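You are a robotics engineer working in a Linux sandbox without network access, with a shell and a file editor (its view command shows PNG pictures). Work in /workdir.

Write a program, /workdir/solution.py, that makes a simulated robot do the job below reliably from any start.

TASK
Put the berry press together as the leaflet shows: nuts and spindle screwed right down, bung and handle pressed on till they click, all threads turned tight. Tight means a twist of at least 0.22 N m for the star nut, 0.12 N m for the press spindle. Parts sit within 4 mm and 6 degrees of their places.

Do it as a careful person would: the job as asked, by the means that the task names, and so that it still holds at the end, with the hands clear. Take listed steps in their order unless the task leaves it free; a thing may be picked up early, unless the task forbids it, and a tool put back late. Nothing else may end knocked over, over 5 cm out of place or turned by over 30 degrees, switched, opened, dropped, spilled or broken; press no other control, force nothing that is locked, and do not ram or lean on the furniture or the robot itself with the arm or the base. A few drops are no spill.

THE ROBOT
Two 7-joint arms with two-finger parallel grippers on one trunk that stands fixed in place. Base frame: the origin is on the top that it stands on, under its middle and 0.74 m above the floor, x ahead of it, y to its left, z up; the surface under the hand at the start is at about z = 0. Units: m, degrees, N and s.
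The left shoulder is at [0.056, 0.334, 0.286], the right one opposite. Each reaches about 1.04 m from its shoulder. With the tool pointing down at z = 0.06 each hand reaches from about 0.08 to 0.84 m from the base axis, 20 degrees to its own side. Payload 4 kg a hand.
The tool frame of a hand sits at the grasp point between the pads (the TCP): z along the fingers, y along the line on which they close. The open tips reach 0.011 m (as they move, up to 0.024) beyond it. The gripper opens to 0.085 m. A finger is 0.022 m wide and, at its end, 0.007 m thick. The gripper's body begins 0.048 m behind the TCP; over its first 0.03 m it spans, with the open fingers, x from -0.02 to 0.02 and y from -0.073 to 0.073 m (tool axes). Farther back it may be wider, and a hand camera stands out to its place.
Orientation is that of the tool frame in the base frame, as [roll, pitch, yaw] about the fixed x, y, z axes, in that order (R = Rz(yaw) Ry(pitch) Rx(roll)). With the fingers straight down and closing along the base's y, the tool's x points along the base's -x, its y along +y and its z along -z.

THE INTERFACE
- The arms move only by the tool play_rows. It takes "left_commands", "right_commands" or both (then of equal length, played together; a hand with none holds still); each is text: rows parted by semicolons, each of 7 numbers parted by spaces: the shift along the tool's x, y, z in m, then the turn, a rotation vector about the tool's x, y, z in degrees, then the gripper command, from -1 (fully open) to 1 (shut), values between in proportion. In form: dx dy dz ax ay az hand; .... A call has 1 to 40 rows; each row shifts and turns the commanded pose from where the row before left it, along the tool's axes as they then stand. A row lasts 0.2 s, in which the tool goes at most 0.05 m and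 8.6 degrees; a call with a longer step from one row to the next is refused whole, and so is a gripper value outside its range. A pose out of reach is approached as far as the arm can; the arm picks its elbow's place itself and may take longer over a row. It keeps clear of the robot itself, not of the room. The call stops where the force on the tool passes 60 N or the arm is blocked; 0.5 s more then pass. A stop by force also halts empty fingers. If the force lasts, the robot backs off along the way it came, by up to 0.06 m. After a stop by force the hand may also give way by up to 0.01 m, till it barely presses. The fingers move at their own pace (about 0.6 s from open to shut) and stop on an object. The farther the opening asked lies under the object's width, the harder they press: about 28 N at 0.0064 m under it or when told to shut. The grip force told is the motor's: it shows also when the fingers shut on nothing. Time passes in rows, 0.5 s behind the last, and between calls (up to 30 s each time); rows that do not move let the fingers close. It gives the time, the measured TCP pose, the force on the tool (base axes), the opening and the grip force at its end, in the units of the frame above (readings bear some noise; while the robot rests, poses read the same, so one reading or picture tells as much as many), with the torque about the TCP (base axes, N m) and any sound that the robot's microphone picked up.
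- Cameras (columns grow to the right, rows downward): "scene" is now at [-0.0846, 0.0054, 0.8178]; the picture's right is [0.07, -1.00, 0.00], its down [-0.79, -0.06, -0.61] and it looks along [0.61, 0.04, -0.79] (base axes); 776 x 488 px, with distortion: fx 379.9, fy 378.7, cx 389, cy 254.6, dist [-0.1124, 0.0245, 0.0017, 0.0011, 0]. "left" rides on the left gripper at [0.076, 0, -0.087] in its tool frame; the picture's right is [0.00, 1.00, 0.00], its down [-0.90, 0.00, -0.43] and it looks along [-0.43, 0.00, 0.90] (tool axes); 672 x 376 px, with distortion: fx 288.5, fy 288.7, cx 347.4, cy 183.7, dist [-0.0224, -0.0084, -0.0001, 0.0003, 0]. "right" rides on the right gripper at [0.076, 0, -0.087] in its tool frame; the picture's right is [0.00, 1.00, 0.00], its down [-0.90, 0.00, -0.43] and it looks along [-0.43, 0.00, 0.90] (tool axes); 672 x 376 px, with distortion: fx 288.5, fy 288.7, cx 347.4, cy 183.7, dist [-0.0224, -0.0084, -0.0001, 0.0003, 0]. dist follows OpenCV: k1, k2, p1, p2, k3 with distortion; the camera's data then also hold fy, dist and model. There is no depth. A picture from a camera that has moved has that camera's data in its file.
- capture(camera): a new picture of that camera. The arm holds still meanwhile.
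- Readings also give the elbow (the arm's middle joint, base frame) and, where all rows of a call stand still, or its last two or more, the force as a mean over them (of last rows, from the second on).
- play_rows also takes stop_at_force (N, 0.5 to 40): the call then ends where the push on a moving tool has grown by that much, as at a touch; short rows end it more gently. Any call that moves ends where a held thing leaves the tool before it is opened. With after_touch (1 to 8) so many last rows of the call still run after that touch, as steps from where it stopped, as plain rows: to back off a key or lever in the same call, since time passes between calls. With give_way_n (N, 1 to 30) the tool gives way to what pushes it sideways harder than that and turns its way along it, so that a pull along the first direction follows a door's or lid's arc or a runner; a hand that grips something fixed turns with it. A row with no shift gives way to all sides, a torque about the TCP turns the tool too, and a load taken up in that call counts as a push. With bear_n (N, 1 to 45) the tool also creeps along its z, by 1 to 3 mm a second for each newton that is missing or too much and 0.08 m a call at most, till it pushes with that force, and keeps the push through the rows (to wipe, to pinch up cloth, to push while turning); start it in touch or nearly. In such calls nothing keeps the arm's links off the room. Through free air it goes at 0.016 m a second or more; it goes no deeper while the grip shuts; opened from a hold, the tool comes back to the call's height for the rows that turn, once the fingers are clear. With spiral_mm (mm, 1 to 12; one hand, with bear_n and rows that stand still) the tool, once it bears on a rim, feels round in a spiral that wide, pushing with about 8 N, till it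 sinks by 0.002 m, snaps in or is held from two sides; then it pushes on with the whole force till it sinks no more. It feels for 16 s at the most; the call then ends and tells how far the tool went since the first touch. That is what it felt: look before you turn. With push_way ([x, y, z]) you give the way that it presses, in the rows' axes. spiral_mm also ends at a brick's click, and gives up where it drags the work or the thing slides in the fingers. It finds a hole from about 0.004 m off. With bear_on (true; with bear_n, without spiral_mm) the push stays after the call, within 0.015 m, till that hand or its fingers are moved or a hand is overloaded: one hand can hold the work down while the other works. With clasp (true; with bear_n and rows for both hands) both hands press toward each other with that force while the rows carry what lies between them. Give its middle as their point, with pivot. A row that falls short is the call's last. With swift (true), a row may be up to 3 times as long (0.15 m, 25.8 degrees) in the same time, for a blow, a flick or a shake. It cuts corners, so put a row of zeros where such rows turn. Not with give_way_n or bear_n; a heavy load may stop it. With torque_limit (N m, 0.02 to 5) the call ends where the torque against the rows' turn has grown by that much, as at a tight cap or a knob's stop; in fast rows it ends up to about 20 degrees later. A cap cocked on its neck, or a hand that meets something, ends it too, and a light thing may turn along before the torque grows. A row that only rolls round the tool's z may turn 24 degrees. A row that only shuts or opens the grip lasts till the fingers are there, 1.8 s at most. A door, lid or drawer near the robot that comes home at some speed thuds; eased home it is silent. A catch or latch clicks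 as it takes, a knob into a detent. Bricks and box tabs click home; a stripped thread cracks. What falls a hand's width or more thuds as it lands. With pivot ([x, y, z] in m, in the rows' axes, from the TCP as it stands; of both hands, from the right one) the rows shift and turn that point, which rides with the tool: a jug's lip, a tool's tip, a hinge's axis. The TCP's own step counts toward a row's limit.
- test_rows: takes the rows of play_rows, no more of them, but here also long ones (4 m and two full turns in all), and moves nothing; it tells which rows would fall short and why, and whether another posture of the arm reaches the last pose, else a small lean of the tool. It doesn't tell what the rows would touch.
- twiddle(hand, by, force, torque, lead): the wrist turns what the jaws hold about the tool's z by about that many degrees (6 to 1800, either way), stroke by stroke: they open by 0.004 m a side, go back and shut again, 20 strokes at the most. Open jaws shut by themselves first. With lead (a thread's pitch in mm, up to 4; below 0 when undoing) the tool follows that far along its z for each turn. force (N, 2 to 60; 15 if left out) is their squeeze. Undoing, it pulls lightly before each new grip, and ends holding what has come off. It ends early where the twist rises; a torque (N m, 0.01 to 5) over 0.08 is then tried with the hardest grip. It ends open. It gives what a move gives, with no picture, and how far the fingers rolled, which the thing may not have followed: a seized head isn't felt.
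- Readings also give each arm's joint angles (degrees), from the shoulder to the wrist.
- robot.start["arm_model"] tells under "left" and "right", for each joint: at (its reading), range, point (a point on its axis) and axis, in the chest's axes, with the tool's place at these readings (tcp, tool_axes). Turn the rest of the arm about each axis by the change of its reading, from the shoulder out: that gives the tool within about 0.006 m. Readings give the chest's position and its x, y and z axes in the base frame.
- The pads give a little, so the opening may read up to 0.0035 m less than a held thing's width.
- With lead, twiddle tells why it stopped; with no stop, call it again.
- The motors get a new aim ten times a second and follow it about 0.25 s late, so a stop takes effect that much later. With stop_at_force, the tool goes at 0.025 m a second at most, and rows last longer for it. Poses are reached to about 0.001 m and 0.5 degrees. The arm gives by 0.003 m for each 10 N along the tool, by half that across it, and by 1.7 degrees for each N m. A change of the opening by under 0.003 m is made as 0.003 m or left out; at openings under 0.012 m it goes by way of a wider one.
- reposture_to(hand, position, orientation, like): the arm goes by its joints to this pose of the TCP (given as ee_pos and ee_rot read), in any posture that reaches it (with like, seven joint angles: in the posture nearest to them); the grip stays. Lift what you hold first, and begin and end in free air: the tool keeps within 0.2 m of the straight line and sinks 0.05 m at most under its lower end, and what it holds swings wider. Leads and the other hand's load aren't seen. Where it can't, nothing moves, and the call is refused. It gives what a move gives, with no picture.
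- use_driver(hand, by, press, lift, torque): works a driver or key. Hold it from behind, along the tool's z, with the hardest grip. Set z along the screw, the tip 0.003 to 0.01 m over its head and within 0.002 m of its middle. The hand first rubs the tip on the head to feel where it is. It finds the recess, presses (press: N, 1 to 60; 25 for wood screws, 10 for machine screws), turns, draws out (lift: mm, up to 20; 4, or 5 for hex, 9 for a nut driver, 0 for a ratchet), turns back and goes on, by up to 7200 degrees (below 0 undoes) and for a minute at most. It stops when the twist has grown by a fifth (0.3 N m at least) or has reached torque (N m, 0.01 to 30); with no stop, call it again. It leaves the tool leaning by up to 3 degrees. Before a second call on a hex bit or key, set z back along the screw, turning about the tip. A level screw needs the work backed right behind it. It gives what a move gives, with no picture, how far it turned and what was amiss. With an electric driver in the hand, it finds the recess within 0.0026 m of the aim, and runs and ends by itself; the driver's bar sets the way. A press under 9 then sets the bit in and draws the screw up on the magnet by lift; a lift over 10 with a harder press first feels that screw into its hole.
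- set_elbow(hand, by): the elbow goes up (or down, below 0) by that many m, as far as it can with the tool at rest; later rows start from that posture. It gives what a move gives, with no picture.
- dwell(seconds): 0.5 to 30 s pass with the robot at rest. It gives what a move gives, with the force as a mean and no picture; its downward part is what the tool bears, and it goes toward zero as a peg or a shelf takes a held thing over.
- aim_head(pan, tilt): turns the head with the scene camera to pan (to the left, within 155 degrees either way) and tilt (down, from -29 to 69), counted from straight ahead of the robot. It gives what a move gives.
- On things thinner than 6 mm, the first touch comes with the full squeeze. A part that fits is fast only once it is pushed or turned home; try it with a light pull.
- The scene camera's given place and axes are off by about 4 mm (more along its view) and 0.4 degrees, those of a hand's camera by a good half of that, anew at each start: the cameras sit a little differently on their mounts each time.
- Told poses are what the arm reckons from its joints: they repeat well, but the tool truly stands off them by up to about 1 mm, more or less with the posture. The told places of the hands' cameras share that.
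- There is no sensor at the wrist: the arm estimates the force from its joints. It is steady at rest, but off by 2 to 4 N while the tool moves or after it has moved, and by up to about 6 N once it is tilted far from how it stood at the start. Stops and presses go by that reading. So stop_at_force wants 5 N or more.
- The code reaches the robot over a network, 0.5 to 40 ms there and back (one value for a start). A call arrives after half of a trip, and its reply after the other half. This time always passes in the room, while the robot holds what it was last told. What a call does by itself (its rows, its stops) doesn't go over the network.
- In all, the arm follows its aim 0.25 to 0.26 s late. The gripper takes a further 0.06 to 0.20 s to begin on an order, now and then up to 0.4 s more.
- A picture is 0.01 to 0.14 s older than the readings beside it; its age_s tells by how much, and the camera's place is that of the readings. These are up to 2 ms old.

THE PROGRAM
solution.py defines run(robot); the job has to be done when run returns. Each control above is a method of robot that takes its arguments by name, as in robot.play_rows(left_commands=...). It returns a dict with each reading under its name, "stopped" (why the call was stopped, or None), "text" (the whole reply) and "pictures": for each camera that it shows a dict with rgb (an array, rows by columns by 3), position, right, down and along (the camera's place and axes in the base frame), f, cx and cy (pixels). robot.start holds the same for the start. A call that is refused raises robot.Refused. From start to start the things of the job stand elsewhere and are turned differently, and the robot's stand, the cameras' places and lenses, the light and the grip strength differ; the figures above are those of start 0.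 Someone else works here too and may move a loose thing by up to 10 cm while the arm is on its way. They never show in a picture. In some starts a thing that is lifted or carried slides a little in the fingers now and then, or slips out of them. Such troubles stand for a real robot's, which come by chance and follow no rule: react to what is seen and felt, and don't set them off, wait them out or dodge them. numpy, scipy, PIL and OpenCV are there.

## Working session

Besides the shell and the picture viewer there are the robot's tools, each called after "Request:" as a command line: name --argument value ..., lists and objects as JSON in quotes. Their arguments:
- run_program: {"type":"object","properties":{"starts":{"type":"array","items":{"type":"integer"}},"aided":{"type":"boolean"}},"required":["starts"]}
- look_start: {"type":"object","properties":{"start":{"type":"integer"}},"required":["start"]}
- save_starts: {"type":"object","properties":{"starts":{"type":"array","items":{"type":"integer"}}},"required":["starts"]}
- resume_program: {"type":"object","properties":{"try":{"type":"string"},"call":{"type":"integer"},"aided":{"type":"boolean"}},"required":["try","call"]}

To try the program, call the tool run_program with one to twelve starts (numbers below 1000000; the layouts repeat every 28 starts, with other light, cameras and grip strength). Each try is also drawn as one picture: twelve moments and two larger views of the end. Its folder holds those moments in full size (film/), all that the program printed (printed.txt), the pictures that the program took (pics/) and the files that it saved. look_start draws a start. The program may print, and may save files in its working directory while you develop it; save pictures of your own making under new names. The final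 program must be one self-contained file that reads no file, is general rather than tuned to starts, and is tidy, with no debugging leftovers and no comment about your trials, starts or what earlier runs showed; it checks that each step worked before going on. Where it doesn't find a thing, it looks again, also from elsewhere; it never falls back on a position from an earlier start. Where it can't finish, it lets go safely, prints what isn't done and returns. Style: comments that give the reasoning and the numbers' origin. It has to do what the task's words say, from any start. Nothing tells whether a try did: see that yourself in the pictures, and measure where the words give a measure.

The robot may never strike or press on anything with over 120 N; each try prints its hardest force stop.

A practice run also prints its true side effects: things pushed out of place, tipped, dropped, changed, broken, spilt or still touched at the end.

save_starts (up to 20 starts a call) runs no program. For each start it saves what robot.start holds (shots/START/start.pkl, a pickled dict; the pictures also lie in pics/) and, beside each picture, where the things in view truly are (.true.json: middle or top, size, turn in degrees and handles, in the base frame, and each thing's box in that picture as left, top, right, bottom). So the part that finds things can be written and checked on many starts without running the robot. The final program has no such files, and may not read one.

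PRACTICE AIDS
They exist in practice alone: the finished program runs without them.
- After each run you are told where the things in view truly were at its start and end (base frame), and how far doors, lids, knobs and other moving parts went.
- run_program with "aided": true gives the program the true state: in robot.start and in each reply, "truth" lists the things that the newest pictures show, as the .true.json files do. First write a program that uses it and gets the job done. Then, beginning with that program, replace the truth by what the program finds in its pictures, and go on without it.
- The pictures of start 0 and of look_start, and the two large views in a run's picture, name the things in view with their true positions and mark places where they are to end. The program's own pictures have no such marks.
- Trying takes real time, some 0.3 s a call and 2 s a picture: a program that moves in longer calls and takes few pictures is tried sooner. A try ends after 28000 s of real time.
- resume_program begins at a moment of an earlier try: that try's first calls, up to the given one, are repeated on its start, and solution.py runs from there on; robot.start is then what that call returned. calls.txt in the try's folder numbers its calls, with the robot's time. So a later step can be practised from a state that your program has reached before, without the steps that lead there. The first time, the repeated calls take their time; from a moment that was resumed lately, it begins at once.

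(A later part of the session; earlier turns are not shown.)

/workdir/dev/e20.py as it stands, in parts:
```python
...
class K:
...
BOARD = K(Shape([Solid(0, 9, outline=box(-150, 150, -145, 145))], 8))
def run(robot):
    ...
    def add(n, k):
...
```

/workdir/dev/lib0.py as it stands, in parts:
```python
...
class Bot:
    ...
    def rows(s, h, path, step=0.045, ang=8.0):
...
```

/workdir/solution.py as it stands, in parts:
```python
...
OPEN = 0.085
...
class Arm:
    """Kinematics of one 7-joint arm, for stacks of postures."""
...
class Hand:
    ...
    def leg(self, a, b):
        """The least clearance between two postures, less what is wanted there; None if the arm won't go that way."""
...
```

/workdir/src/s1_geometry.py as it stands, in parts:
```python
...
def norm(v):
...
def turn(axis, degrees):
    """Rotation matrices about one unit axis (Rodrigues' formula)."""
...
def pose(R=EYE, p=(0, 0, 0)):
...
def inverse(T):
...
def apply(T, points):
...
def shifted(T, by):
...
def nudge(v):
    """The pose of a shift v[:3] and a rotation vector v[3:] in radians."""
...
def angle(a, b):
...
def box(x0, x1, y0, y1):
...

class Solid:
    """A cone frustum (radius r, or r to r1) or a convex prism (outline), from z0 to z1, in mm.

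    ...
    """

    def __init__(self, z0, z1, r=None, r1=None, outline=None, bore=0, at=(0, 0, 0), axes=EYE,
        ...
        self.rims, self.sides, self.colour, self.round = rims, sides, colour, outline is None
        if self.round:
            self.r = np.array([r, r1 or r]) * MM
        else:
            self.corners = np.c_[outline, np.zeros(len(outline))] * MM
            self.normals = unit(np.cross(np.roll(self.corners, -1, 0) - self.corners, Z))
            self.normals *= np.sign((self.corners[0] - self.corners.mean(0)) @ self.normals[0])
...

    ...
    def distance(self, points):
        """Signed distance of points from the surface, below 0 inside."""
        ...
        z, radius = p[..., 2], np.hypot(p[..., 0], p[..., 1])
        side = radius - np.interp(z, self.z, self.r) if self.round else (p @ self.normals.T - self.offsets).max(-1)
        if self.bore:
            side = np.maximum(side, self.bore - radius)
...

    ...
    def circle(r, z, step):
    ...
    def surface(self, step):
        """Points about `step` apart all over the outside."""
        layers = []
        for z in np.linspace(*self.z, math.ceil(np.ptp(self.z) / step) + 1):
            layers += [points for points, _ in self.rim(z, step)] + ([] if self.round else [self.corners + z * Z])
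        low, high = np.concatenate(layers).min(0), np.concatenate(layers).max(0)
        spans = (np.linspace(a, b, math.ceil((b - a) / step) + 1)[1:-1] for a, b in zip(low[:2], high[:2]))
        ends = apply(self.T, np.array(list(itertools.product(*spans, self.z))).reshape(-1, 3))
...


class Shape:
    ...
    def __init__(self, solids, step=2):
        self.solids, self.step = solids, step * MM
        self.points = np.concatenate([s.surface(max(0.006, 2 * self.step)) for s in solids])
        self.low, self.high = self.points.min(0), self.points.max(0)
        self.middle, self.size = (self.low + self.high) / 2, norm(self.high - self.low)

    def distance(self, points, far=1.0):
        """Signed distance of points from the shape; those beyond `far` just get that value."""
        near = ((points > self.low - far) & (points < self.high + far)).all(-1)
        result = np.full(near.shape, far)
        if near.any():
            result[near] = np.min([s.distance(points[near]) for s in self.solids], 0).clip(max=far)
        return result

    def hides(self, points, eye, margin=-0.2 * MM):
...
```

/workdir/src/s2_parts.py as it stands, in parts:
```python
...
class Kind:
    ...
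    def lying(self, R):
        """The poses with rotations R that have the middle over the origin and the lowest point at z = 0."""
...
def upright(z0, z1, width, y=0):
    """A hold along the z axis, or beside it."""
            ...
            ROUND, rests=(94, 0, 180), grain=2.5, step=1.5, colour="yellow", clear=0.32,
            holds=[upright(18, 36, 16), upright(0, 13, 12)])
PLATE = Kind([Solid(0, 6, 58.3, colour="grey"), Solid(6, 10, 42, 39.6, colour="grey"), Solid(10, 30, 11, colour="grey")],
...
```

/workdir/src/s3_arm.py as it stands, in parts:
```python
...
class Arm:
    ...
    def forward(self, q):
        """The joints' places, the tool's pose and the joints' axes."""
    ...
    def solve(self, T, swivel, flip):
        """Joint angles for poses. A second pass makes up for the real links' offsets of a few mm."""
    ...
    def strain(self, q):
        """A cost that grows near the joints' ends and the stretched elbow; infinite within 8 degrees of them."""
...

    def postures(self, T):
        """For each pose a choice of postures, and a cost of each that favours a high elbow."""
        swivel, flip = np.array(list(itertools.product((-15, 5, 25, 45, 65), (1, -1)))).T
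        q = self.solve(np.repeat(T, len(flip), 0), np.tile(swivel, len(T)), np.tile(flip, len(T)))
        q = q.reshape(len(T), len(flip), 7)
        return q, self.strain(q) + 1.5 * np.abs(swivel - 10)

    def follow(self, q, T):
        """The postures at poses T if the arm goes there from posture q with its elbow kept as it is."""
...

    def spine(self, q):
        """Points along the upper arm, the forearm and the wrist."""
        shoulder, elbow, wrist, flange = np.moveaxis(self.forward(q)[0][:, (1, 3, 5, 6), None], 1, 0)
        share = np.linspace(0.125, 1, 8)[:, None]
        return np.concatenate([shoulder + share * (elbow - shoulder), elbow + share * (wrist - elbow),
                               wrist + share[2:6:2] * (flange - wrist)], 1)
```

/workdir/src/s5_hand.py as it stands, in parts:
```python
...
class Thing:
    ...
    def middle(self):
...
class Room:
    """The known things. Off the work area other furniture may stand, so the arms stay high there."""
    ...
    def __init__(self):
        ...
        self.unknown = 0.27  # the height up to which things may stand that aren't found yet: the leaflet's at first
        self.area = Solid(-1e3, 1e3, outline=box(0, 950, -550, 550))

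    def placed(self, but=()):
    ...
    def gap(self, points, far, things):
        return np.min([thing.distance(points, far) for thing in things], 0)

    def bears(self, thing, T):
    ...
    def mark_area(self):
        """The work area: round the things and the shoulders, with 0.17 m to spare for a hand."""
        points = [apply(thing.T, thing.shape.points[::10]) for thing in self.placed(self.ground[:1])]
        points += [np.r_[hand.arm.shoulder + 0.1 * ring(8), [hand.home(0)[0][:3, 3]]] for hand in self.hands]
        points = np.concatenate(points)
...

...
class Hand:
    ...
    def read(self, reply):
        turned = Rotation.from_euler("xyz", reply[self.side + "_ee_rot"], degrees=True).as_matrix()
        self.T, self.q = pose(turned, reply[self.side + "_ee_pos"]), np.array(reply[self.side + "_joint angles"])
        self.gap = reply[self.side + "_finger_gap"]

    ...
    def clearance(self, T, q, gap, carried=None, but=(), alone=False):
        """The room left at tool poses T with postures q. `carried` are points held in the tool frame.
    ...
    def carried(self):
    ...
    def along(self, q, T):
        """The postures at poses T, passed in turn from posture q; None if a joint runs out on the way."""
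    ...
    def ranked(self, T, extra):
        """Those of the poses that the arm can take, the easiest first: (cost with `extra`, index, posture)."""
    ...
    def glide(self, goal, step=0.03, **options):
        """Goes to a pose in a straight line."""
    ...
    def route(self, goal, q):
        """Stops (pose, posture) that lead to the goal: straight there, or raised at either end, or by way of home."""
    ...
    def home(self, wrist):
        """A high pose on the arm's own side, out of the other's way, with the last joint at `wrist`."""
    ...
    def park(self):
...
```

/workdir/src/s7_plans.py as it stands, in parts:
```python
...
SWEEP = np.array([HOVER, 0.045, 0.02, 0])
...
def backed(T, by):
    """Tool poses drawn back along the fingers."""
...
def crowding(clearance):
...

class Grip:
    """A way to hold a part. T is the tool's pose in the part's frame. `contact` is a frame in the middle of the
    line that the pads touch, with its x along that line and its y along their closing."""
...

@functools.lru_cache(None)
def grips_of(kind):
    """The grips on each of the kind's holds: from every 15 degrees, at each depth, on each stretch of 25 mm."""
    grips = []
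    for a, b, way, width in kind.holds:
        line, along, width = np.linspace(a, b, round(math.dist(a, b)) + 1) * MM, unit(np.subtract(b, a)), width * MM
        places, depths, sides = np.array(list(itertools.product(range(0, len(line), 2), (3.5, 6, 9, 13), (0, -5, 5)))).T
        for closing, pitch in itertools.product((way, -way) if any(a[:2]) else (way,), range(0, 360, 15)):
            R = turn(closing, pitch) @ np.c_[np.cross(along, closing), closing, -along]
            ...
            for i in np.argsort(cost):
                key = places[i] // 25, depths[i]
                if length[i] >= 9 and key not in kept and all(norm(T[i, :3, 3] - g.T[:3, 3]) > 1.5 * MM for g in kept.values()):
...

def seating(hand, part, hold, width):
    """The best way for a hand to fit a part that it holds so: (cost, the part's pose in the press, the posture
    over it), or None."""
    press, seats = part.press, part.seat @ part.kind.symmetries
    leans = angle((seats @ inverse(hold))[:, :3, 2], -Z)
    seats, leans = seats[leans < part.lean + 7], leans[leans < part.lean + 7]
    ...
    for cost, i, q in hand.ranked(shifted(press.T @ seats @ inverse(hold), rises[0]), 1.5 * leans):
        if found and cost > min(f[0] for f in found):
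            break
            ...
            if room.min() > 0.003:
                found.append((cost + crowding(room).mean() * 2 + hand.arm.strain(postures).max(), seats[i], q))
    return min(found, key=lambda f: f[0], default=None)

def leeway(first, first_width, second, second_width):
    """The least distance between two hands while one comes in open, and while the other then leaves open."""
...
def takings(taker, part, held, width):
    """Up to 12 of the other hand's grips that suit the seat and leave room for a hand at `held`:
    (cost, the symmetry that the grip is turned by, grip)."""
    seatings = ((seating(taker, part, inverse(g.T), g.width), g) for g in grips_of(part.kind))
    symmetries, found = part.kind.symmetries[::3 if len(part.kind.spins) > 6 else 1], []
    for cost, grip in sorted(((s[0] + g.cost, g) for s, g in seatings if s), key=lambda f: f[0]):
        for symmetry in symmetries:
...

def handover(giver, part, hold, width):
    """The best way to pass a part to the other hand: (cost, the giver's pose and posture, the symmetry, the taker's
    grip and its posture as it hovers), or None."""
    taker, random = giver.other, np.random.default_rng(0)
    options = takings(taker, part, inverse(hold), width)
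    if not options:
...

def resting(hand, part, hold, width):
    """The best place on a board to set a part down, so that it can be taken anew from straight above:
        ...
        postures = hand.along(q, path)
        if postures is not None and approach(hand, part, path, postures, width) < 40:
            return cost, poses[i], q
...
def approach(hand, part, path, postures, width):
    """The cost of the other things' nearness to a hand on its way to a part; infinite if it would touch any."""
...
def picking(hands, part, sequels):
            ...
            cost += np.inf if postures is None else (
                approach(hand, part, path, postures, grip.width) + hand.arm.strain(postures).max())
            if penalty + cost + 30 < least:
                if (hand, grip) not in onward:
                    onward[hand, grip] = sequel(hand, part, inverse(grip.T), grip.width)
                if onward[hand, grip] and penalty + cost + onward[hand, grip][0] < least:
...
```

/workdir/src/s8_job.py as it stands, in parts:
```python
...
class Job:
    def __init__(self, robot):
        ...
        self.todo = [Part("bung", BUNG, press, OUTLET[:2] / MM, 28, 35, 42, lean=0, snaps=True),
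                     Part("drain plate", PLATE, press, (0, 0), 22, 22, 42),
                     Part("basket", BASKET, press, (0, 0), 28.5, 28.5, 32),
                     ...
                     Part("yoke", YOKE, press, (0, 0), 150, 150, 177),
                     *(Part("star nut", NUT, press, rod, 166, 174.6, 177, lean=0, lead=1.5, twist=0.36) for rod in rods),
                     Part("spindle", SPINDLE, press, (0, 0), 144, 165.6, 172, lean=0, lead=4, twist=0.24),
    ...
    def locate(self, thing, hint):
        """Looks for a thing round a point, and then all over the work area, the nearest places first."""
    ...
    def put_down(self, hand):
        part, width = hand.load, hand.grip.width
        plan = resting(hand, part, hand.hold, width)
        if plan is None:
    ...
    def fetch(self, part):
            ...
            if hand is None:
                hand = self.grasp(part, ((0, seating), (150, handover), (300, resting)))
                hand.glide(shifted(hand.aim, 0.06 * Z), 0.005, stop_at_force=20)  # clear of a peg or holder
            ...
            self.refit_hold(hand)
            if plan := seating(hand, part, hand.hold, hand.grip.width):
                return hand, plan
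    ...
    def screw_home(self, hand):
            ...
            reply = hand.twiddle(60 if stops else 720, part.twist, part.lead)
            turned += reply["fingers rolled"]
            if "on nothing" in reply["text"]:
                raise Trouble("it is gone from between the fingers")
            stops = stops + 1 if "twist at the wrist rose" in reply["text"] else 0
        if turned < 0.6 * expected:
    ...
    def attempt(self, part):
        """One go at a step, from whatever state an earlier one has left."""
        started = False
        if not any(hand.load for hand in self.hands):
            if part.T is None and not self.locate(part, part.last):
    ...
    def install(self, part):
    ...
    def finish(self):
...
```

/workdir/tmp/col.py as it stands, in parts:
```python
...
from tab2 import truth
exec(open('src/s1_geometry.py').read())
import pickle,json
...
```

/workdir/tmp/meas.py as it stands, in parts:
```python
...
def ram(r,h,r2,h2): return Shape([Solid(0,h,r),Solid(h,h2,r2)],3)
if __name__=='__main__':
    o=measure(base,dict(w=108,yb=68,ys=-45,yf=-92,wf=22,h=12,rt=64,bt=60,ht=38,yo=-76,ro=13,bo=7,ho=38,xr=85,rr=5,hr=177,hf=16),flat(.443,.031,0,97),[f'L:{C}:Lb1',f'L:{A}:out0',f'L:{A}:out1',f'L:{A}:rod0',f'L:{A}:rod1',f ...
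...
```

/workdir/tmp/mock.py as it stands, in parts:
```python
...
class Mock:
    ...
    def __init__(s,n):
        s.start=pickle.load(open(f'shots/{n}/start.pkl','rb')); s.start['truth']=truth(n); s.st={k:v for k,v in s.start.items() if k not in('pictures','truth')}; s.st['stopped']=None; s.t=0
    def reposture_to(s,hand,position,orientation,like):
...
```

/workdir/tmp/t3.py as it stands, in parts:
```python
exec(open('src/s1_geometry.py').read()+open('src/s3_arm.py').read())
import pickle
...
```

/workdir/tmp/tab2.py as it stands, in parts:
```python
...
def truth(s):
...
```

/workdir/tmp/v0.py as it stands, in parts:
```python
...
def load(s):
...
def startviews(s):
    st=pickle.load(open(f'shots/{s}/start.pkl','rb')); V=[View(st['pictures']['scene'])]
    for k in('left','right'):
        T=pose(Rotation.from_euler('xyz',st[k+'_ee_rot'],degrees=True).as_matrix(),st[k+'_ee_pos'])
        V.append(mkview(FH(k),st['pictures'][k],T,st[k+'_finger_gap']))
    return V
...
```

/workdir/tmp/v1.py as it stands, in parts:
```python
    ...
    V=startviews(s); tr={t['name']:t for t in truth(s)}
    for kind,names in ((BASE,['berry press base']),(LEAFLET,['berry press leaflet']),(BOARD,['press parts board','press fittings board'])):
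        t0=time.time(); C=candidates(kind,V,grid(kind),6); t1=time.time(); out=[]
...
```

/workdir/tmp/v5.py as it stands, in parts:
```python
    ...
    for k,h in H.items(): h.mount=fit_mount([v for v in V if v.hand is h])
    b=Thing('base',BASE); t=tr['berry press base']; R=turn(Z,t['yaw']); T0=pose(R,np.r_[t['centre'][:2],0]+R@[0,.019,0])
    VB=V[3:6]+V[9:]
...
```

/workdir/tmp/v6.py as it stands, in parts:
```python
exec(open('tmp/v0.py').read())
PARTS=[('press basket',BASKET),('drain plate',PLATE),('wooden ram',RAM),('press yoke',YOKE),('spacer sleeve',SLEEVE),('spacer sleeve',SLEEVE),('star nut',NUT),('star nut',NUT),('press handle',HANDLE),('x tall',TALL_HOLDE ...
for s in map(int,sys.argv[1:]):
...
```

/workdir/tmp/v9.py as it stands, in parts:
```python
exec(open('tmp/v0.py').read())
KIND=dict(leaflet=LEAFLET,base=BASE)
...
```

```bash
cd /workdir; python - <<'EOF'
p='src/s1_geometry.py'; s=open(p).read()
s=s.replace('''        """Points about `step` apart all over the outside."""''','''        """Points about `step` apart all over the outside, and in a bore that a finger can enter."""''')
s=s.replace('''([] if self.round else [self.corners + z * Z])
''','''([] if self.round else [self.corners + z * Z])
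            layers += [self.circle(self.bore, z, step)[0]] if self.bore > 0.02 else []
''')
open(p,'w').write(s)
EOF
cat > tmp/m2.py <<'EOF'
exec(open('tmp/v0.py').read())
import builtins
class Mock:
    class Refused(Exception): pass
    def __init__(s,n):
        s.start=pickle.load(open(f'shots/{n}/start.pkl','rb')); s.st={k:v for k,v in s.start.items() if k not in('pictures','truth')}; s.st['stopped']=None; s.st['text']=''; s.t=0; s.width=0; s.rolled=0
        s.arms={k:Arm(s.start,k) for k in('left','right')}
    def reposture_to(s,hand,position,orientation,like):
        s.t+=np.abs(np.array(like)-s.st[hand+'_joint angles']).max()/18+1
        s.st.update({hand+'_ee_pos':position,hand+'_ee_rot':orientation,hand+'_joint angles':like}); return s.st
    def play_rows(s,left_commands=None,right_commands=None,**o):
        h='left' if left_commands else 'right'; rows=np.array([r.split() for r in (left_commands or right_commands).split(';')],float)
        T=pose(Rotation.from_euler('xyz',s.st[h+'_ee_rot'],degrees=True).as_matrix(),s.st[h+'_ee_pos'])
        assert norm(rows[:,:3]).max()<=.05 and norm(rows[:,3:6]).max()<=8.6
        for r in rows: T=T@nudge(np.r_[r[:3],np.radians(r[3:6])])
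        q=s.arms[h].follow(np.array(s.st[h+'_joint angles']),T[None])[0]; s.t+=.2*len(rows)+.5
        if not np.isfinite(s.arms[h].strain(q)): print('   LIMIT',h,q)
        g=(1-rows[-1,6])/2*OPEN
        s.st.update({h+'_ee_pos':T[:3,3],h+'_ee_rot':Rotation.from_matrix(T[:3,:3]).as_euler('xyz',degrees=True),h+'_joint angles':q})
        if g>1e-4: s.st[h+'_finger_gap']=g
        elif s.width: s.st[h+'_finger_gap']=s.width; s.width=0
        return {**s.st,'text':'heard: snap' if o.get('bear_n',0)>20 else ''}
    def twiddle(s,hand,by,force,torque,lead):
        s.rolled+=1; s.t+=by/11; stop=s.rolled%4 in(3,0); return {**s.st,'fingers rolled':by,'text':'twist at the wrist rose' if stop else ''}
    def dwell(s,seconds): s.t+=1; return s.st
    def capture(s,camera): return {'pictures':{camera:None}}
View=lambda *a:object()
refine=lambda shape,T,*a,**k:T
support=lambda *a:1
search=lambda *a:(0,None)
fit_held=lambda hand,view:(1,hand.hold)
fit_seated=lambda room,part,views:(1,part.press.T@part.seat)
_c=Hand.close_on
def close_on(s,part,grip):
    s.robot.width=grip.width; _c(s,part,grip); LOG.append(f"{s.side[0]}{grip.width*1e3:.0f}@{angle(s.T[:3,2],-Z):.0f}")
Hand.close_on=close_on
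_p=Job.put_down
def put_down(s,h): LOG.append('PUT'); _p(s,h)
Job.put_down=put_down
_i=Job.insert
def insert(s,h,plan): LOG.append(f'c{plan[0]:.0f}'); _i(s,h,plan)
Job.insert=insert
NAMES={'bung':'outlet bung','drain plate':'drain plate','basket':'press basket','ram':'wooden ram','sleeve':'spacer sleeve','yoke':'press yoke','star nut':'star nut','spindle':'press spindle','handle':'press handle'}
def setup(n):
    rb=Mock(n); job=Job(rb); room=job.room; TR=truth(n); rng=np.random.default_rng(n)
    def get(name):
        c=[t for t in TR if name in t['name'] and not t.get('used')]
        if not c: return None
        c[0]['used']=1; return c[0]
    def flat(t,kind):
        T=kind.lying(turn(Z,t['yaw'])); return shifted(T,[*t['centre'][:2],Room.LEVEL])
    job.press.T=flat(get('press base'),BASE); room.things+=[job.press,Thing('leaflet',LEAFLET,flat(get('leaflet'),LEAFLET))]
    for nm in('parts board','fittings board'):
        t=get(nm) or dict(yaw=45,centre=[.75,.28]); room.ground.append(Thing('board',BOARD,flat(t,BOARD)))
    for p in job.todo:
        t=get(NAMES[p.name]) or dict(yaw=0,tilt=0 if p.name not in('bung','spindle') else 90,centre=room.ground[2].T[:3,3]+(.1,-.08,0),made=1)
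        if 'made' in t: builtins.print('  made up',p.name)
        T=shifted(p.kind.lying(turn(Z,t['yaw'])@turn(X,t['tilt'])),[*t['centre'][:2],Room.LEVEL])
        for k in range(10):
            if room.gap(apply(T,p.shape.points),.01,room.ground).min()<-1e-4: T=shifted(T,Z*.001)
        p.T=T; room.things.append(p)
    room.unknown=-1; room.mark_area(); return rb,job
if __name__=='__main__':
  for n in map(int,sys.argv[1:]):
    rb,job=setup(n); t0=time.time(); out=[]
    for h in job.hands: h.park()
    for p in list(job.todo):
        LOG=[]; t1=time.time(); T0=p.T
        try: job.install(p)
        except Missing as e: LOG.append('FAILED'); p.T=None
        except Exception as e:
            import traceback; traceback.print_exc(); LOG.append('CRASH'); break
        finally: out.append(p.name[:3]+':'+','.join(LOG)+(f'({time.time()-t1:.0f}s)' if time.time()-t1>12 else ''))
    job.finish(); print(n,f'sim {rb.t:.0f} cpu {time.time()-t0:.0f}',' '.join(out),flush=True)
EOF
export OMP_NUM_THREADS=1 OPENBLAS_NUM_THREADS=1; timeout 500 python tmp/m2.py 0 > tmp/o1.txt 2>&1 & timeout 500 python tmp/m2.py 26 > tmp/o2.txt 2>&1; wait; tail -20 tmp/o1.txt tmp/o2.txt 2>/dev/null || (tail -n 20 tmp/o1.txt; tail -n 20 tmp/o2.txt)
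```

```text
Traceback (most recent call last):
  File "/workdir/tmp/m2.py", line 69, in <module>
    try: job.install(p)
         ~~~~~~~~~~~^^^
  File "<string>", line 1654, in install
  File "<string>", line 1626, in attempt
  File "<string>", line 1360, in locate
  File "<string>", line 1339, in site
  File "<string>", line 1330, in look
  File "<string>", line 998, in look
AttributeError: 'object' object has no attribute 'T'
The bung: no grip on it suits its seat.
The bung: no grip on it suits its seat.
The star nut: it turns without getting tight.
0 sim 530 cpu 216 bun:l16@3,PUT,l16@4,PUT,r16@4,PUT,r16@4,PUT,r16@4,PUT,r16@4,PUT,r12@34,PUT,l12@4,r16@29,c41(130s) dra:r22@0,c25 bas:r10@0,c24 ram:r24@0,c39 sle:l19@0,c60(34s) sle:l19@0,c93(27s) yok:l30@0,c34 sta:l32@0,c43,CRASH
Traceback (most recent call last):
  File "/workdir/tmp/m2.py", line 69, in <module>
    try: job.install(p)
         ~~~~~~~~~~~^^^
  File "<string>", line 1654, in install
  File "<string>", line 1626, in attempt
  File "<string>", line 1360, in locate
  File "<string>", line 1339, in site
  File "<string>", line 1330, in look
  File "<string>", line 998, in look
AttributeError: 'object' object has no attribute 'T'
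The bung: no hand can get at it.
26 sim 24 cpu 2 bun:CRASH
```

```bash
cd /workdir; sed -i 's/((0, seating), (150, handover), (300, resting))/((0, seating), (100, handover), (1000, resting))/' src/s8_job.py
python - <<'EOF'
p='/workdir/tmp/m2.py'; s=open(p).read()
s=s.replace("stop=s.rolled%4 in(3,0)","stop=s.rolled%3 in(2,0)")
s=s.replace("NAMES={","def locate(s,t,h): return False\nJob.locate=locate\nNAMES={")
open(p,'w').write(s)
EOF
cat > tmp/m3.py <<'EOF'
__name__='x'; exec(open('tmp/m2.py').read())
n,k=map(int,sys.argv[1:3]); rb,job=setup(n)
for h in job.hands: h.park()
part=job.todo[k]; room=job.room; print(part.name,part.T[:3,3],angle(part.T[:3,2],Z))
grips, symmetries = grips_of(part.kind), part.kind.symmetries
T = (part.T @ symmetries)[:, None] @ np.stack([g.T for g in grips])
leans = angle(T[..., :3, 2], -Z)
usable = (leans < 92) & (room.gap(apply(T, np.stack([g.tips for g in grips])), 0.01, room.placed([part])).min(-1) > 0.0015)
print(usable.shape,usable.sum()); which,T=np.argwhere(usable),T[usable]
for hand in job.hands:
    R=hand.ranked(backed(T,HOVER),leans[usable]**2/50); print(hand.side,len(R)); st={}
    for c,i,q in R[:400]:
        g=grips[which[i,1]]; path=np.r_[backed(T[i], SWEEP), shifted(T[i], np.outer((0.03, 0.06), Z))]; P=hand.along(q,path)
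        r='along' if P is None else 'blocked' if approach(hand,part,path,P,g.width)==np.inf else 'ok'
        st.setdefault((r,round(g.width*1e3)),[]).append((round(c),round(leans[usable][i])))
    for k,v in st.items(): print('  ',k,len(v),v[:8])
EOF
python tmp/m3.py 26 0
```

```text
bung [0.87 0.24 0.02] 96.00000000000001
(36, 145) 37
left 6
   ('blocked', 12) 6 [(60, 37), (61, 36), (61, 36), (86, 37), (93, 36), (93, 36)]
right 0
```

```bash
cd /workdir; python - <<'EOF'
p='src/s7_plans.py'; s=open(p).read()
s=s.replace("""        places, depths, sides = np.array(list(itertools.product(range(0, len(line), 2), (3.5, 6, 9, 13), (0, -5, 5)))).T
""","""        # A place on the line is put on the pad, so far from its end and so far beside its middle.
        places, depths, sides = np.array([(place, *spot) for place in range(0, len(line), 2 + len(line) // 40)
                                          for spot in ((3.5, 0), (6, 0), (9, 0), (13, 0), (3.5, 7), (3.5, -7))]).T
""").replace("key = places[i] // 25, depths[i]","key = places[i] // 25, depths[i], sides[i]")
open(p,'w').write(s)
p='src/s2_parts.py'; s=open(p).read()
s=s.replace("holds=[upright(18, 36, 16), upright(0, 13, 12)])","holds=[upright(18, 36, 16), upright(0, 13, 12), ((-5, 0, 18), (5, 0, 18), Z, 36)])")
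open(p,'w').write(s)
EOF
export OMP_NUM_THREADS=1 OPENBLAS_NUM_THREADS=1; timeout 550 python tmp/m2.py 0 24 > tmp/o1.txt 2>&1 & timeout 550 python tmp/m2.py 26 21 > tmp/o2.txt 2>&1; wait; tail -n 20 tmp/o1.txt; tail -n 20 tmp/o2.txt
```

```text
The star nut: it turns without getting tight.
The star nut: it turns without getting tight.
The spindle: it turns without getting tight.
0 sim 562 cpu 162 bun:l12@3,r16@21,c50(89s) dra:r22@0,c25 bas:r10@0,c22 ram:r24@0,c37 sle:l19@0,c60(30s) sle:l19@0,c93(19s) yok:l30@0,c34 sta:l32@0,c36,FAILED sta:l32@0,c66,FAILED spi:l12@8,r29@29,c28,FAILED han:l24@0,c24
Traceback (most recent call last):
  File "/workdir/tmp/m2.py", line 68, in <module>
    for h in job.hands: h.park()
                        ~~~~~~^^
  File "<string>", line 976, in park
  File "<string>", line 956, in travel
Trouble: the left arm finds no free way
```

```bash
cd /workdir; python - <<'EOF'
p='/workdir/tmp/m2.py'; s=open(p).read()
s=s.replace("_i(s,h,plan)\n","_i(s,h,plan); h.glide(shifted(h.aim,Z*(.004+h.load.touch))); s.robot.rolled=0\n").replace("stop=s.rolled%3 in(2,0)","stop=s.rolled>=2")
open(p,'w').write(s)
EOF
cat > tmp/m4.py <<'EOF'
__name__='x'; exec(open('tmp/m2.py').read())
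import cProfile,pstats
n,k=map(int,sys.argv[1:3]); rb,job=setup(n)
for h in job.hands: h.park()
part=job.todo[k]; LOG=[]; grips_of(part.kind)
cProfile.run("job.install(part)",'tmp/prof'); print(LOG); pstats.Stats('tmp/prof').sort_stats('cumtime').print_stats(22)
EOF
export OMP_NUM_THREADS=1 OPENBLAS_NUM_THREADS=1; python tmp/m4.py 0 0 | grep -v '^$' | cut -c1-110 > tmp/o1.txt &
cat > tmp/m5.py <<'EOF'
__name__='x'; exec(open('tmp/m2.py').read())
for n in (24,1,6):
    rb=Mock(n); job=Job(rb); h=job.hands[0]; T,q=h.home(np.clip(h.q[6],-100,100)); print(n,h.q,h.T[:3,3],q,T[:3,3]); print(h.leg(h.q,q), h.route(T,q) and len(h.route(T,q)))
    Q=np.linspace(h.q,q,12); TT=h.arm.forward(Q)[1]; print(TT[:,:3,3].T, h.clearance(TT,Q,OPEN)*1000)
EOF
python tmp/m5.py; wait; cat tmp/o1.txt
```

```text
24 [107.  -39.1  70.6  99.2  36.7  94.7 141.9] [0.39 0.38 0.34] [-40.22   9.79 -42.37  81.34   6.58  91.38 100.  ] [0.42 0.36 0.4 ]
-0.036369925828982116 None
[[0.39 0.38 0.36 0.35 0.34 0.34 0.35 0.36 0.38 0.39 0.41 0.42]
 [0.38 0.39 0.4  0.39 0.38 0.37 0.35 0.35 0.34 0.34 0.35 0.36]
 [0.34 0.38 0.42 0.45 0.47 0.48 0.48 0.47 0.45 0.43 0.41 0.4 ]] [-39.4  -30.1  -34.55 -53.38 -63.47 -57.5  -52.7  -48.74 -32.15 -15.81 -13.54 -12.24]
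1 [126.8 -43.7  79.6  96.1  42.9  92.6 131.3] [0.44 0.31 0.3 ] [-40.2    9.8  -42.33  81.38   6.58  91.33 100.  ] [0.42 0.36 0.4 ]
-0.04206970274796881 None
[[0.44 0.43 0.41 0.39 0.37 0.36 0.36 0.37 0.38 0.4  0.41 0.42]
 [0.31 0.35 0.37 0.38 0.37 0.36 0.35 0.34 0.33 0.34 0.35 0.36]
 [0.3  0.37 0.42 0.46 0.49 0.5  0.5  0.48 0.46 0.44 0.42 0.4 ]] [-38.96 -32.71 -26.11 -31.14 -52.4  -60.29 -54.11 -49.63 -37.03 -17.03 -13.61 -12.18]
6 [125.1 -35.2  75.5 104.   34.   86.7 125. ] [0.38 0.26 0.31] [-40.13   9.81 -42.3   81.33   6.59  91.37 100.  ] [0.42 0.36 0.4 ]
-0.0479069693536843 None
[[0.38 0.38 0.37 0.37 0.36 0.36 0.36 0.37 0.39 0.4  0.41 0.42]
 [0.26 0.28 0.3  0.31 0.31 0.31 0.31 0.31 0.32 0.33 0.34 0.36]
 [0.31 0.36 0.4  0.43 0.45 0.46 0.46 0.45 0.43 0.42 0.41 0.4 ]] [-15.78 -13.8  -12.05 -26.04 -44.67 -52.87 -50.62 -41.49 -26.65 -14.87 -13.07 -12.27]
['l12@3', 'r16@21', 'c50']
Sun Dec 27 01:22:03 2026    tmp/prof
         35534571 function calls (35065643 primitive calls) in 83.961 seconds
   Ordered by: cumulative time
   List reduced from 315 to 22 due to restriction <22>
   ncalls  tottime  percall  cumtime  percall filename:lineno(function)
        1    0.000    0.000   83.962   83.962 {built-in method builtins.exec}
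        1    0.000    0.000   83.961   83.961 <string>:1(<module>)
        1    0.000    0.000   83.961   83.961 <string>:1653(install)
        1    0.000    0.000   83.961   83.961 <string>:1624(attempt)
        1    0.000    0.000   83.819   83.819 <string>:1517(fetch)
       38    0.017    0.000   81.944    2.156 <string>:1200(handover)
        1    0.000    0.000   80.620   80.620 <string>:1450(grasp)
        1    0.006    0.006   80.521   80.521 <string>:1261(picking)
       38    0.014    0.000   79.840    2.101 <string>:1187(takings)
    17434    0.424    0.000   75.432    0.004 <string>:1157(seating)
493800/25062    0.172    0.000   75.318    0.003 {built-in method builtins.sorted}
      228    0.004    0.000   75.306    0.330 <string>:1192(<genexpr>)
    17328    0.022    0.000   75.303    0.004 <string>:1190(<genexpr>)
     7722    0.152    0.000   66.311    0.009 <string>:834(clearance)
    11337    0.031    0.000   64.807    0.006 <string>:1172(<genexpr>)
    23166    0.322    0.000   60.648    0.003 <string>:779(distance)
    23167    0.175    0.000   53.711    0.002 <string>:758(gap)
   369168    0.386    0.000   52.654    0.000 <string>:705(distance)
   377968   15.708    0.000   43.508    0.000 <string>:179(distance)
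  1164173   21.569    0.000   21.569    0.000 {method 'reduce' of 'numpy.ufunc' objects}
   256144   11.261    0.000   17.614    0.000 <string>:115(distance)
   381822    0.159    0.000   14.449    0.000 {method 'all' of 'numpy.ndarray' objects}
```

```bash
cd /workdir; python - <<'EOF'
p='src/s1_geometry.py'; s=open(p).read()
s=s.replace("""        side = radius - np.interp(z, self.z, self.r) if self.round else (p @ self.normals.T - self.offsets).max(-1)
""","""        if self.round:
            side = radius - np.interp(z, self.z, self.r)
        else:
            side = np.max([p @ normal - offset for normal, offset in zip(self.normals, self.offsets)], 0)
""")
s=s.replace("""        self.points = np.concatenate([s.surface(max(0.006, 2 * self.step)) for s in solids])
        self.low, self.high = self.points.min(0), self.points.max(0)
""","""        surfaces = [solid.surface(max(0.006, 2 * self.step)) for solid in solids]
        self.points, self.bounds = np.concatenate(surfaces), [bounds(points) for points in surfaces]
        self.low, self.high = bounds(self.points)
""")
s=s.replace("""        near = ((points > self.low - far) & (points < self.high + far)).all(-1)
        result = np.full(near.shape, far)
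        if near.any():
            result[near] = np.min([s.distance(points[near]) for s in self.solids], 0).clip(max=far)
        return result
""","""        within = np.abs(points - self.middle) < self.high - self.middle + far
        near = within[..., 0] & within[..., 1] & within[..., 2]
        result = np.full(near.shape, far)
        if near.any():
            points = points[near]
            low, high = bounds(points)
            result[near] = np.min([result[near]] + [solid.distance(points) for solid, (a, b) in zip(self.solids, self.bounds)
                                                    if min(*(high - a), *(b - low)) > -far], 0)
        return result
""")
s=s.replace('''class Solid:
''','''def bounds(points):
    columns = points.reshape(-1, 3).T.copy()
    return columns.min(1), columns.max(1)


class Solid:
''')
s=s.replace("low, high = np.concatenate(layers).min(0), np.concatenate(layers).max(0)","low, high = bounds(np.concatenate(layers))")
open(p,'w').write(s)
p='src/s5_hand.py'; s=open(p).read()
s=s.replace("""        return np.min([thing.distance(points, far) for thing in things], 0)
""","""        \"\"\"Distance of points from the nearest of the things, up to `far`.\"\"\"
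        result = np.full(points.shape[:-1], far)
        low, high = bounds(points) if points.size else (0, 0)
        for thing in things:
            if norm(thing.middle() - thing.middle().clip(low, high)) < thing.shape.size / 2 + far:
                result = np.minimum(result, thing.distance(points, far))
        return result
""")
s=s.replace("box(0, 950, -550, 550)","box(-250, 950, -650, 650)")
open(p,'w').write(s)
p='src/s7_plans.py'; s=open(p).read()
s=s.replace('''def leeway(first''','''@functools.lru_cache(None)
def seating_cost(hand, part, grip, top):
    """The cost of seating with a grip, or None. It holds while the press stands with its `top` at one place."""
    plan = seating(hand, part, inverse(grip.T), grip.width)
    return plan and plan[0]


def leeway(first''')
s=s.replace("""    seatings = ((seating(taker, part, inverse(g.T), g.width), g) for g in grips_of(part.kind))
""","""    costs = {grip: seating_cost(taker, part, grip) for grip in grips_of(part.kind)}
""").replace("sorted(((s[0] + g.cost, g) for s, g in seatings if s), key=lambda f: f[0])","sorted(((cost + grip.cost, grip) for grip, cost in costs.items() if cost), key=lambda f: f[0])")
s=s.replace('''def seating_cost(hand, part, grip, top):
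    """The cost of seating with a grip, or None. It holds while the press stands with its `top` at one place."""''','''def seating_cost(hand, part, grip):
    """The cost of seating with a grip, or None. It is remembered for as long as one attempt lasts."""''')
open(p,'w').write(s)
p='src/s8_job.py'; s=open(p).read()
s=s.replace("""        started = False
""","""        seating_cost.cache_clear()
        started = False
""")
open(p,'w').write(s)
EOF
export OMP_NUM_THREADS=1 OPENBLAS_NUM_THREADS=1; timeout 400 python tmp/m4.py 26 0 | grep -v '^$' | cut -c1-110 > tmp/o1.txt &
python tmp/m5.py; python tmp/m4.py 0 4 | grep -v '^$' | cut -c1-110 | head -16;  wait; cat tmp/o1.txt
```

```text
24 [107.  -39.1  70.6  99.2  36.7  94.7 141.9] [0.39 0.38 0.34] [-40.22   9.79 -42.37  81.34   6.58  91.38 100.  ] [0.42 0.36 0.4 ]
-0.0036757175421090913 None
[[0.39 0.38 0.36 0.35 0.34 0.34 0.35 0.36 0.38 0.39 0.41 0.42]
 [0.38 0.39 0.4  0.39 0.38 0.37 0.35 0.35 0.34 0.34 0.35 0.36]
 [0.34 0.38 0.42 0.45 0.47 0.48 0.48 0.47 0.45 0.43 0.41 0.4 ]] [-17.9  -15.53 -13.43 -11.6  -10.05  -8.79  -7.8   -7.11  -6.71  -6.6   -6.78  -7.27]
1 [126.8 -43.7  79.6  96.1  42.9  92.6 131.3] [0.44 0.31 0.3 ] [-40.2    9.8  -42.33  81.38   6.58  91.33 100.  ] [0.42 0.36 0.4 ]
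-0.008104299590546708 None
[[0.44 0.43 0.41 0.39 0.37 0.36 0.36 0.37 0.38 0.4  0.41 0.42]
 [0.31 0.35 0.37 0.38 0.37 0.36 0.35 0.34 0.33 0.34 0.35 0.36]
 [0.3  0.37 0.42 0.46 0.49 0.5  0.5  0.48 0.46 0.44 0.42 0.4 ]] [-20.34 -17.47 -14.91 -12.67 -10.76  -9.18  -7.94  -7.05  -6.5   -6.3   -6.46  -6.98]
6 [125.1 -35.2  75.5 104.   34.   86.7 125. ] [0.38 0.26 0.31] [-40.13   9.81 -42.3   81.33   6.59  91.37 100.  ] [0.42 0.36 0.4 ]
-0.005565708417988819 None
[[0.38 0.38 0.37 0.37 0.36 0.36 0.36 0.37 0.39 0.4  0.41 0.42]
 [0.26 0.28 0.3  0.31 0.31 0.31 0.31 0.31 0.32 0.33 0.34 0.36]
 [0.31 0.36 0.4  0.43 0.45 0.46 0.46 0.45 0.43 0.42 0.41 0.4 ]] [-15.78 -13.8  -12.05 -10.55  -9.28  -8.26  -7.48  -6.95  -6.66  -6.62  -6.82  -7.28]
['l19@0', 'c60']
Sun Dec 27 01:22:43 2026    tmp/prof
         11862550 function calls (11862391 primitive calls) in 15.410 seconds
   Ordered by: cumulative time
   List reduced from 301 to 22 due to restriction <22>
   ncalls  tottime  percall  cumtime  percall filename:lineno(function)
        1    0.000    0.000   15.410   15.410 {built-in method builtins.exec}
        1    0.000    0.000   15.410   15.410 <string>:1(<module>)
        1    0.000    0.000   15.410   15.410 <string>:1680(install)
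        1    0.000    0.000   15.410   15.410 <string>:1650(attempt)
        1    0.002    0.002   15.259   15.259 <string>:1543(fetch)
        1    0.001    0.001   15.046   15.046 <string>:1476(grasp)
        1    0.008    0.008   14.990   14.990 <string>:1287(picking)
       43    0.045    0.001   13.300    0.309 <string>:1176(seating)
     2934    0.047    0.000   10.546    0.004 <string>:853(clearance)
     4224    0.009    0.000   10.097    0.002 <string>:1191(<genexpr>)
The bung: the right arm finds no free way.
The bung: the right arm finds no free way.
The bung: the right arm finds no free way.
The bung: the right arm finds no free way.
The bung: the right arm finds no free way.
The bung: the right arm finds no free way.
The bung: the right arm finds no free way.
The bung: the right arm finds no free way.
The bung: the right arm finds no free way.
The bung: the right arm finds no free way.Traceback (most recent call last):
  File "/workdir/tmp/m4.py", line 6, in <module>
    cProfile.run("job.install(part)",'tmp/prof'); print(LOG); pstats.Stats('tmp/prof').sort_stats('cumtime').print_stats(22)
    ~~~~~~~~~~~~^^^^^^^^^^^^^^^^^^^^^^^^^^^^^^^^
    return _pyprofile._Utils(Profile).run(statement, filename, sort)
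           ~~~~~~~~~~~~~~~~~~~~~~~~~~~~~~^^^^^^^^^^^^^^^^^^^^^^^^^^^
    prof.run(statement)
    ~~~~~~~~^^^^^^^^^^^
    return self.runctx(cmd, dict, dict)
           ~~~~~~~~~~~^^^^^^^^^^^^^^^^^
    exec(cmd, globals, locals)
    ~~~~^^^^^^^^^^^^^^^^^^^^^^
  File "<string>", line 1, in <module>
  File "<string>", line 1689, in install
x.Missing: it fails again and again
```

```bash
cd /workdir; python - <<'EOF'
p='src/s7_plans.py'; s=open(p).read()
s=s.replace("if found and cost > min(f[0] for f in found):","if len(found) > 7 or found and cost + 5 > min(f[0] for f in found):")
s=s.replace("found.append((cost + crowding(room).mean() * 2 + hand.arm.strain(postures).max(), seats[i], q))","found.append((cost + 2 * crowding(room).mean() + added_strain(hand, postures), seats[i], q))")
s=s.replace("approach(hand, part, path, postures, grip.width) + hand.arm.strain(postures).max())","approach(hand, part, path, postures, grip.width) + added_strain(hand, postures))")
s=s.replace('''class Grip:
''','''def added_strain(hand, postures):
    strain = hand.arm.strain(postures)
    return strain.max() - strain[0]


class Grip:
''')
open(p,'w').write(s)
p='src/s3_arm.py'; s=open(p).read()
s=s.replace('''        """Points along the upper arm, the forearm and the wrist."""''','''        """Points along the upper arm (but for the shoulder, which stays where it is), the forearm and the wrist."""''')
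s=s.replace("shoulder + share * (elbow - shoulder)","shoulder + share[2:] * (elbow - shoulder)")
open(p,'w').write(s)
p='/workdir/tmp/m2.py'; s=open(p).read()
s=s.replace("NAMES={","""_t=Hand.travel
def travel(h,goal,q):
    try: _t(h,goal,q)
    except Trouble:
        import traceback; builtins.print('  NOWAY',[f.name for f in traceback.extract_stack()[-4:-1]],h.q,q,goal[:3,3],goal[:3,2],h.clearance(goal[None],q[None],h.gap,h.carried())*1e3,h.clearance(goal[None],q[None],h.gap,h.carried(),alone=True)*1e3); raise
Hand.travel=travel
NAMES={""")
open(p,'w').write(s)
EOF
export OMP_NUM_THREADS=1 OPENBLAS_NUM_THREADS=1; timeout 300 python tmp/m4.py 26 0 2>&1| grep -v '^$' | cut -c1-250 | head -6 > tmp/o1.txt &
timeout 400 python tmp/m2.py 24 21 2>&1 | cut -c1-330| tail -n 12;  wait; cat tmp/o1.txt
```

```text
  NOWAY ['<module>', 'park'] [107.  -39.1  70.6  99.2  36.7  94.7 141.9] [-40.22   9.79 -42.37  81.34   6.58  91.38 100.  ] [0.42 0.36 0.4 ] [-0.  0. -1.] [30.] [30.]
Traceback (most recent call last):
  File "/workdir/tmp/m2.py", line 74, in <module>
    for h in job.hands: h.park()
                        ~~~~~~^^
  File "<string>", line 995, in park
  File "/workdir/tmp/m2.py", line 47, in travel
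    try: _t(h,goal,q)
         ~~^^^^^^^^^^
  File "<string>", line 975, in travel
Trouble: the left arm finds no free way
  NOWAY ['attempt', 'fetch', 'grasp'] [-41.59  10.27 -44.3   81.16   7.15  91.46  99.48] [  17.36   61.53   -5.67   56.42 -131.8   -48.12   81.85] [0.83 0.22 0.1 ] [ 0.5   0.34 -0.8 ] [29.52] [29.52]
The bung: the left arm finds no free way.
  NOWAY ['attempt', 'fetch', 'grasp'] [-43.16  10.63 -46.48  81.11   7.69  91.52  98.93] [  17.36   61.53   -5.67   56.42 -131.8   -48.12   81.85] [0.83 0.22 0.1 ] [ 0.5   0.34 -0.8 ] [29.52] [29.52]
The bung: the left arm finds no free way.
  NOWAY ['attempt', 'fetch', 'grasp'] [-44.53  10.97 -48.44  81.07   8.19  91.59  98.4 ] [  17.36   61.53   -5.67   56.42 -131.8   -48.12   81.85] [0.83 0.22 0.1 ] [ 0.5   0.34 -0.8 ] [29.52] [29.52]
The bung: the left arm finds no free way.
```

```bash
cd /workdir; python - <<'EOF'
p='src/s3_arm.py'; s=open(p).read()
old=s[s.index("    def postures(self, T):"):s.index("    def follow(")]
new='''    def postures(self, T):
        """For each pose a choice of postures, and a cost of each that favours a high elbow and a bent wrist."""
        swivel = np.array([-15, 5, 25, 45, 65])
        q = self.solve(np.repeat(T, 5, 0), np.tile(swivel, len(T)), np.ones(5 * len(T))).reshape(len(T), 5, 7)
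        return q, self.strain(q) + 1.5 * np.abs(swivel - 10) + 4 * np.maximum(0, 25 - np.abs(q[..., 5]))

'''
s=s.replace(old,new); open(p,'w').write(s)
EOF
cat > tmp/m5.py <<'EOF'
__name__='x'; exec(open('tmp/m2.py').read())
for n in (24,1,6,10,14,19,26):
    rb=Mock(n); job=Job(rb); h=job.hands[0]; T,q=h.home(np.clip(h.q[6],-100,100)); print(n,h.leg(h.q,q),end=' ')
    rb,job=setup(n); h=job.hands[0];print(h.leg(h.q,q))
    if n==24:
        Q=np.linspace(h.q,q,12); TT=h.arm.forward(Q)[1]; print(h.clearance(TT,Q,OPEN)*1000); S=h.arm.spine(Q); print(S[:,5].T); print(job.room.area.distance(S).max(1)); print(job.room.area.corners[:,:2].T)
EOF
python tmp/m5.py
```

```text
24 0.002999999999999999 -0.0035612061654378387
[-3.89 -3.54 11.17 23.97 30.   30.   30.   30.   30.   30.   30.   30.  ]
[[ 0.15  0.08  0.03 -0.   -0.02 -0.03 -0.02  0.    0.03  0.06  0.09  0.11]
 [ 0.58  0.56  0.54  0.5   0.45  0.41  0.38  0.35  0.34  0.34  0.35  0.38]
 [ 0.62  0.64  0.65  0.67  0.68  0.69  0.7   0.7   0.71  0.71  0.71  0.7 ]]
[-0.04 -0.04 -0.05 -0.07 -0.1  -0.14 -0.16 -0.19 -0.22 -0.24 -0.24 -0.22]
[[ 1.06  0.87  0.75  0.48  0.06 -0.13 -0.21 -0.21 -0.13  0.06  0.42  0.54  1.06  1.11  1.11]
 [ 0.43  0.61  0.66  0.71  0.6   0.52  0.33 -0.33 -0.52 -0.6  -0.53 -0.48  0.13  0.25  0.31]]
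1 -0.008081722112424774 -0.010991249967278578
6 0.008807678833543681 0.007276504206339272
10 0.009999999999999998 -0.00960225328343536
14 0.002999999999999999 -0.0032859527301366837
19 0.0098266439890464 -0.001017952212710789
26 0.009999999999999998 0.0008611392314109871
```

```bash
cd /workdir; python - <<'EOF'
exec(open('tmp/v0.py').read())
import json
seen={}
for s in range(28):
    for c in ['scene','left','right']:
        for t in json.load(open(f'shots/{s}/pics/000_{c}.true.json'))['things']:
            if not any(k in t['name'] for k in('press ','nut','sleeve','bung','ram','plate','berry')) or 'citrus' in t['name']:
                seen.setdefault(t['name'],{})[s]=(t.get('centre') or t.get('top'),t.get('size'))
for k,v in seen.items(): print(k,len(v),[(s,*np.round(c[0],2).tolist()) for s,c in list(v.items())[:9]],list(v.values())[0][1])
EOF
```

```text
citrus press lever 3 [(7, 0.77, 0.79, 0.39), (15, 0.77, 0.79, 0.39), (22, 0.77, 0.79, 0.39)] None
```

```bash
cd /workdir; sed -i 's/hand.arm.shoulder + 0.1 \* ring(8)/hand.arm.shoulder + 0.18 * ring(8)/; s/box(-250, 950, -650, 650)/box(-300, 950, -680, 680)/' src/s5_hand.py; python tmp/m5.py | grep -E '^[0-9]'
export OMP_NUM_THREADS=1 OPENBLAS_NUM_THREADS=1; timeout 500 python tmp/m2.py 24 21 > tmp/o1.txt 2>&1 & timeout 500 python tmp/m2.py 26 6 > tmp/o2.txt 2>&1; wait; cut -c1-330 tmp/o1.txt | tail -n 12;  cut -c1-330 tmp/o2.txt | tail -n 12
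```

```text
24 0.008573973403166433 0.009999999999999998
1 0.003923540067854076 0.009999999999999998
6 0.008807678833543681 0.009999999999999998
10 0.009999999999999998 0.009999999999999998
14 0.009999999999999998 0.009999999999999998
19 0.009999999999999998 0.009999999999999998
26 0.009999999999999998 0.009999999999999998
The star nut: no hand can get at it.
   LIMIT right [  36.62   62.92  -47.37    6.43   45.22  112.63 -132.74]
24 sim 852 cpu 36 bun:l16@44,PUT,l12@11,r16@79,c42 dra:r22@0,c48 bas:l10@0,c25 ram:l24@0,c37 sle:l19@15,c91 sle:l19@0,c62 yok:l30@0,c28 sta:FAILED sta:l32@15,PUT,l32@0,c34 spi:l12@7,r29@56,c95 han:l16@15,PUT,l16@0,c31
21 sim 968 cpu 28 bun:l12@3,r16@37,c35 dra:r22@0,c32 bas:r10@10,c23 ram:r24@16,c80 sle:l19@0,c64 sle:l19@0,c77 yok:l30@0,c35 sta:l22@15,r32@78,c87 sta:l32@0,c50 spi:l12@11,r29@33,c37 han:l16@0,c28
The handle: no hand can get at it.
26 sim 961 cpu 40 bun:l12@37,r16@54,c54 dra:r22@0,c34 bas:l10@0,c20 ram:l24@0,c32 sle:l19@0,c62 sle:l19@0,c64 yok:l30@0,c20 sta:l32@15,PUT,l32@0,c38 sta:l32@15,PUT,l32@0,c43 spi:l12@12,r29@21,c32 han:FAILED
The handle: no hand can get at it.
6 sim 918 cpu 30 bun:l12@18,r16@32,c40 dra:r22@0,c29 bas:l10@0,c35 ram:l24@0,c30 sle:l19@0,c59 sle:l19@15,c89 yok:l30@0,c29 sta:l32@0,c44 sta:l32@0,c45 spi:l29@12,PUT,l12@7,r29@21,c19 han:FAILED
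```

```bash
cd /workdir; python - <<'EOF'
p='src/s7_plans.py'; s=open(p).read()
s=s.replace("def seating(hand, part, hold, width):","def seating(hand, part, grip, hold):")
s=s.replace("""    press, seats = part.press, part.seat @ part.kind.symmetries
""","""    if not part.lean and norm(grip.contact[:2, 3]) > 0.005:  # a push or twist has to go through the part's axis
        return None
    press, seats, width = part.press, part.seat @ part.kind.symmetries, grip.width
""")
s=s.replace("seating(hand, part, inverse(grip.T), grip.width)","seating(hand, part, grip, inverse(grip.T))")
s=s.replace("sequel(hand, part, inverse(grip.T), grip.width)","sequel(hand, part, grip, inverse(grip.T))")
s=s.replace("def handover(giver, part, hold, width):","def handover(giver, part, grip, hold):")
s=s.replace("    taker, random = giver.other, np.random.default_rng(0)\n","    taker, width, random = giver.other, grip.width, np.random.default_rng(0)\n")
s=s.replace("def resting(hand, part, hold, width):","def resting(hand, part, grip, hold):")
s=s.replace("approach(hand, part, path, postures, width) < 40","approach(hand, part, path, postures, grip.width) < 40")
open(p,'w').write(s)
p='src/s8_job.py'; s=open(p).read()
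s=s.replace("resting(hand, part, hand.hold, width)","resting(hand, part, hand.grip, hand.hold)").replace("(hand, part, hand.hold, hand.grip.width)","(hand, part, hand.grip, hand.hold)")
open(p,'w').write(s)
EOF
cat >> tmp/m3.py <<'EOF'
    done=set()
    for c,i,q in R[:400]:
        g=grips[which[i,1]]; path=np.r_[backed(T[i], SWEEP), shifted(T[i], np.outer((0.03, 0.06), Z))]; P=hand.along(q,path)
        if P is None or g in done or len(done)>8 or approach(hand,part,path,P,g.width)==np.inf: continue
        done.add(g); print('    ',g.width,g.T[:3,3]*1e3,g.T[:3,2],'takers',sum(bool(seating_cost(hand.other,part,x)) for x in grips),len(takings(hand.other,part,g.T,g.width)),bool(handover(hand,part,g,inverse(g.T))),bool(resting(hand,part,g,inverse(g.T))))
EOF
sed -i 's/^part=job.todo\[k\]; room/for p in job.todo[:k]:\n    p.T=None; job.press.shape=Shape(job.press.shape.solids+[s.moved(p.seat) for s in p.shape.solids],4)\npart=job.todo[k]; room/' tmp/m3.py
python tmp/m3.py 6 10;python tmp/m3.py 26 10; python tmp/m3.py 24 7
```

```text
handle [0.86 0.31 0.02] 180.0
(2, 2739) 68
left 10
   ('blocked', 16) 10 [(60, 30), (72, 45), (81, 45), (96, 30), (105, 45), (106, 60), (114, 45), (134, 60)]
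right 0
handle [0.85 0.41 0.01] 90.0
(2, 2739) 68
left 8
   ('blocked', 16) 7 [(51, 30), (51, 30), (92, 30), (92, 30), (107, 45), (206, 90), (217, 90)]
   ('ok', 16) 1 [(72, 45)]
     0.016 [ 34.49 -19.41  14.  ] [ 0.71  0.71 -0.  ] takers 4 0 False False
right 0
star nut [0.81 0.1  0.01] 52.0
(6, 432) 0
left 0
right 0
```

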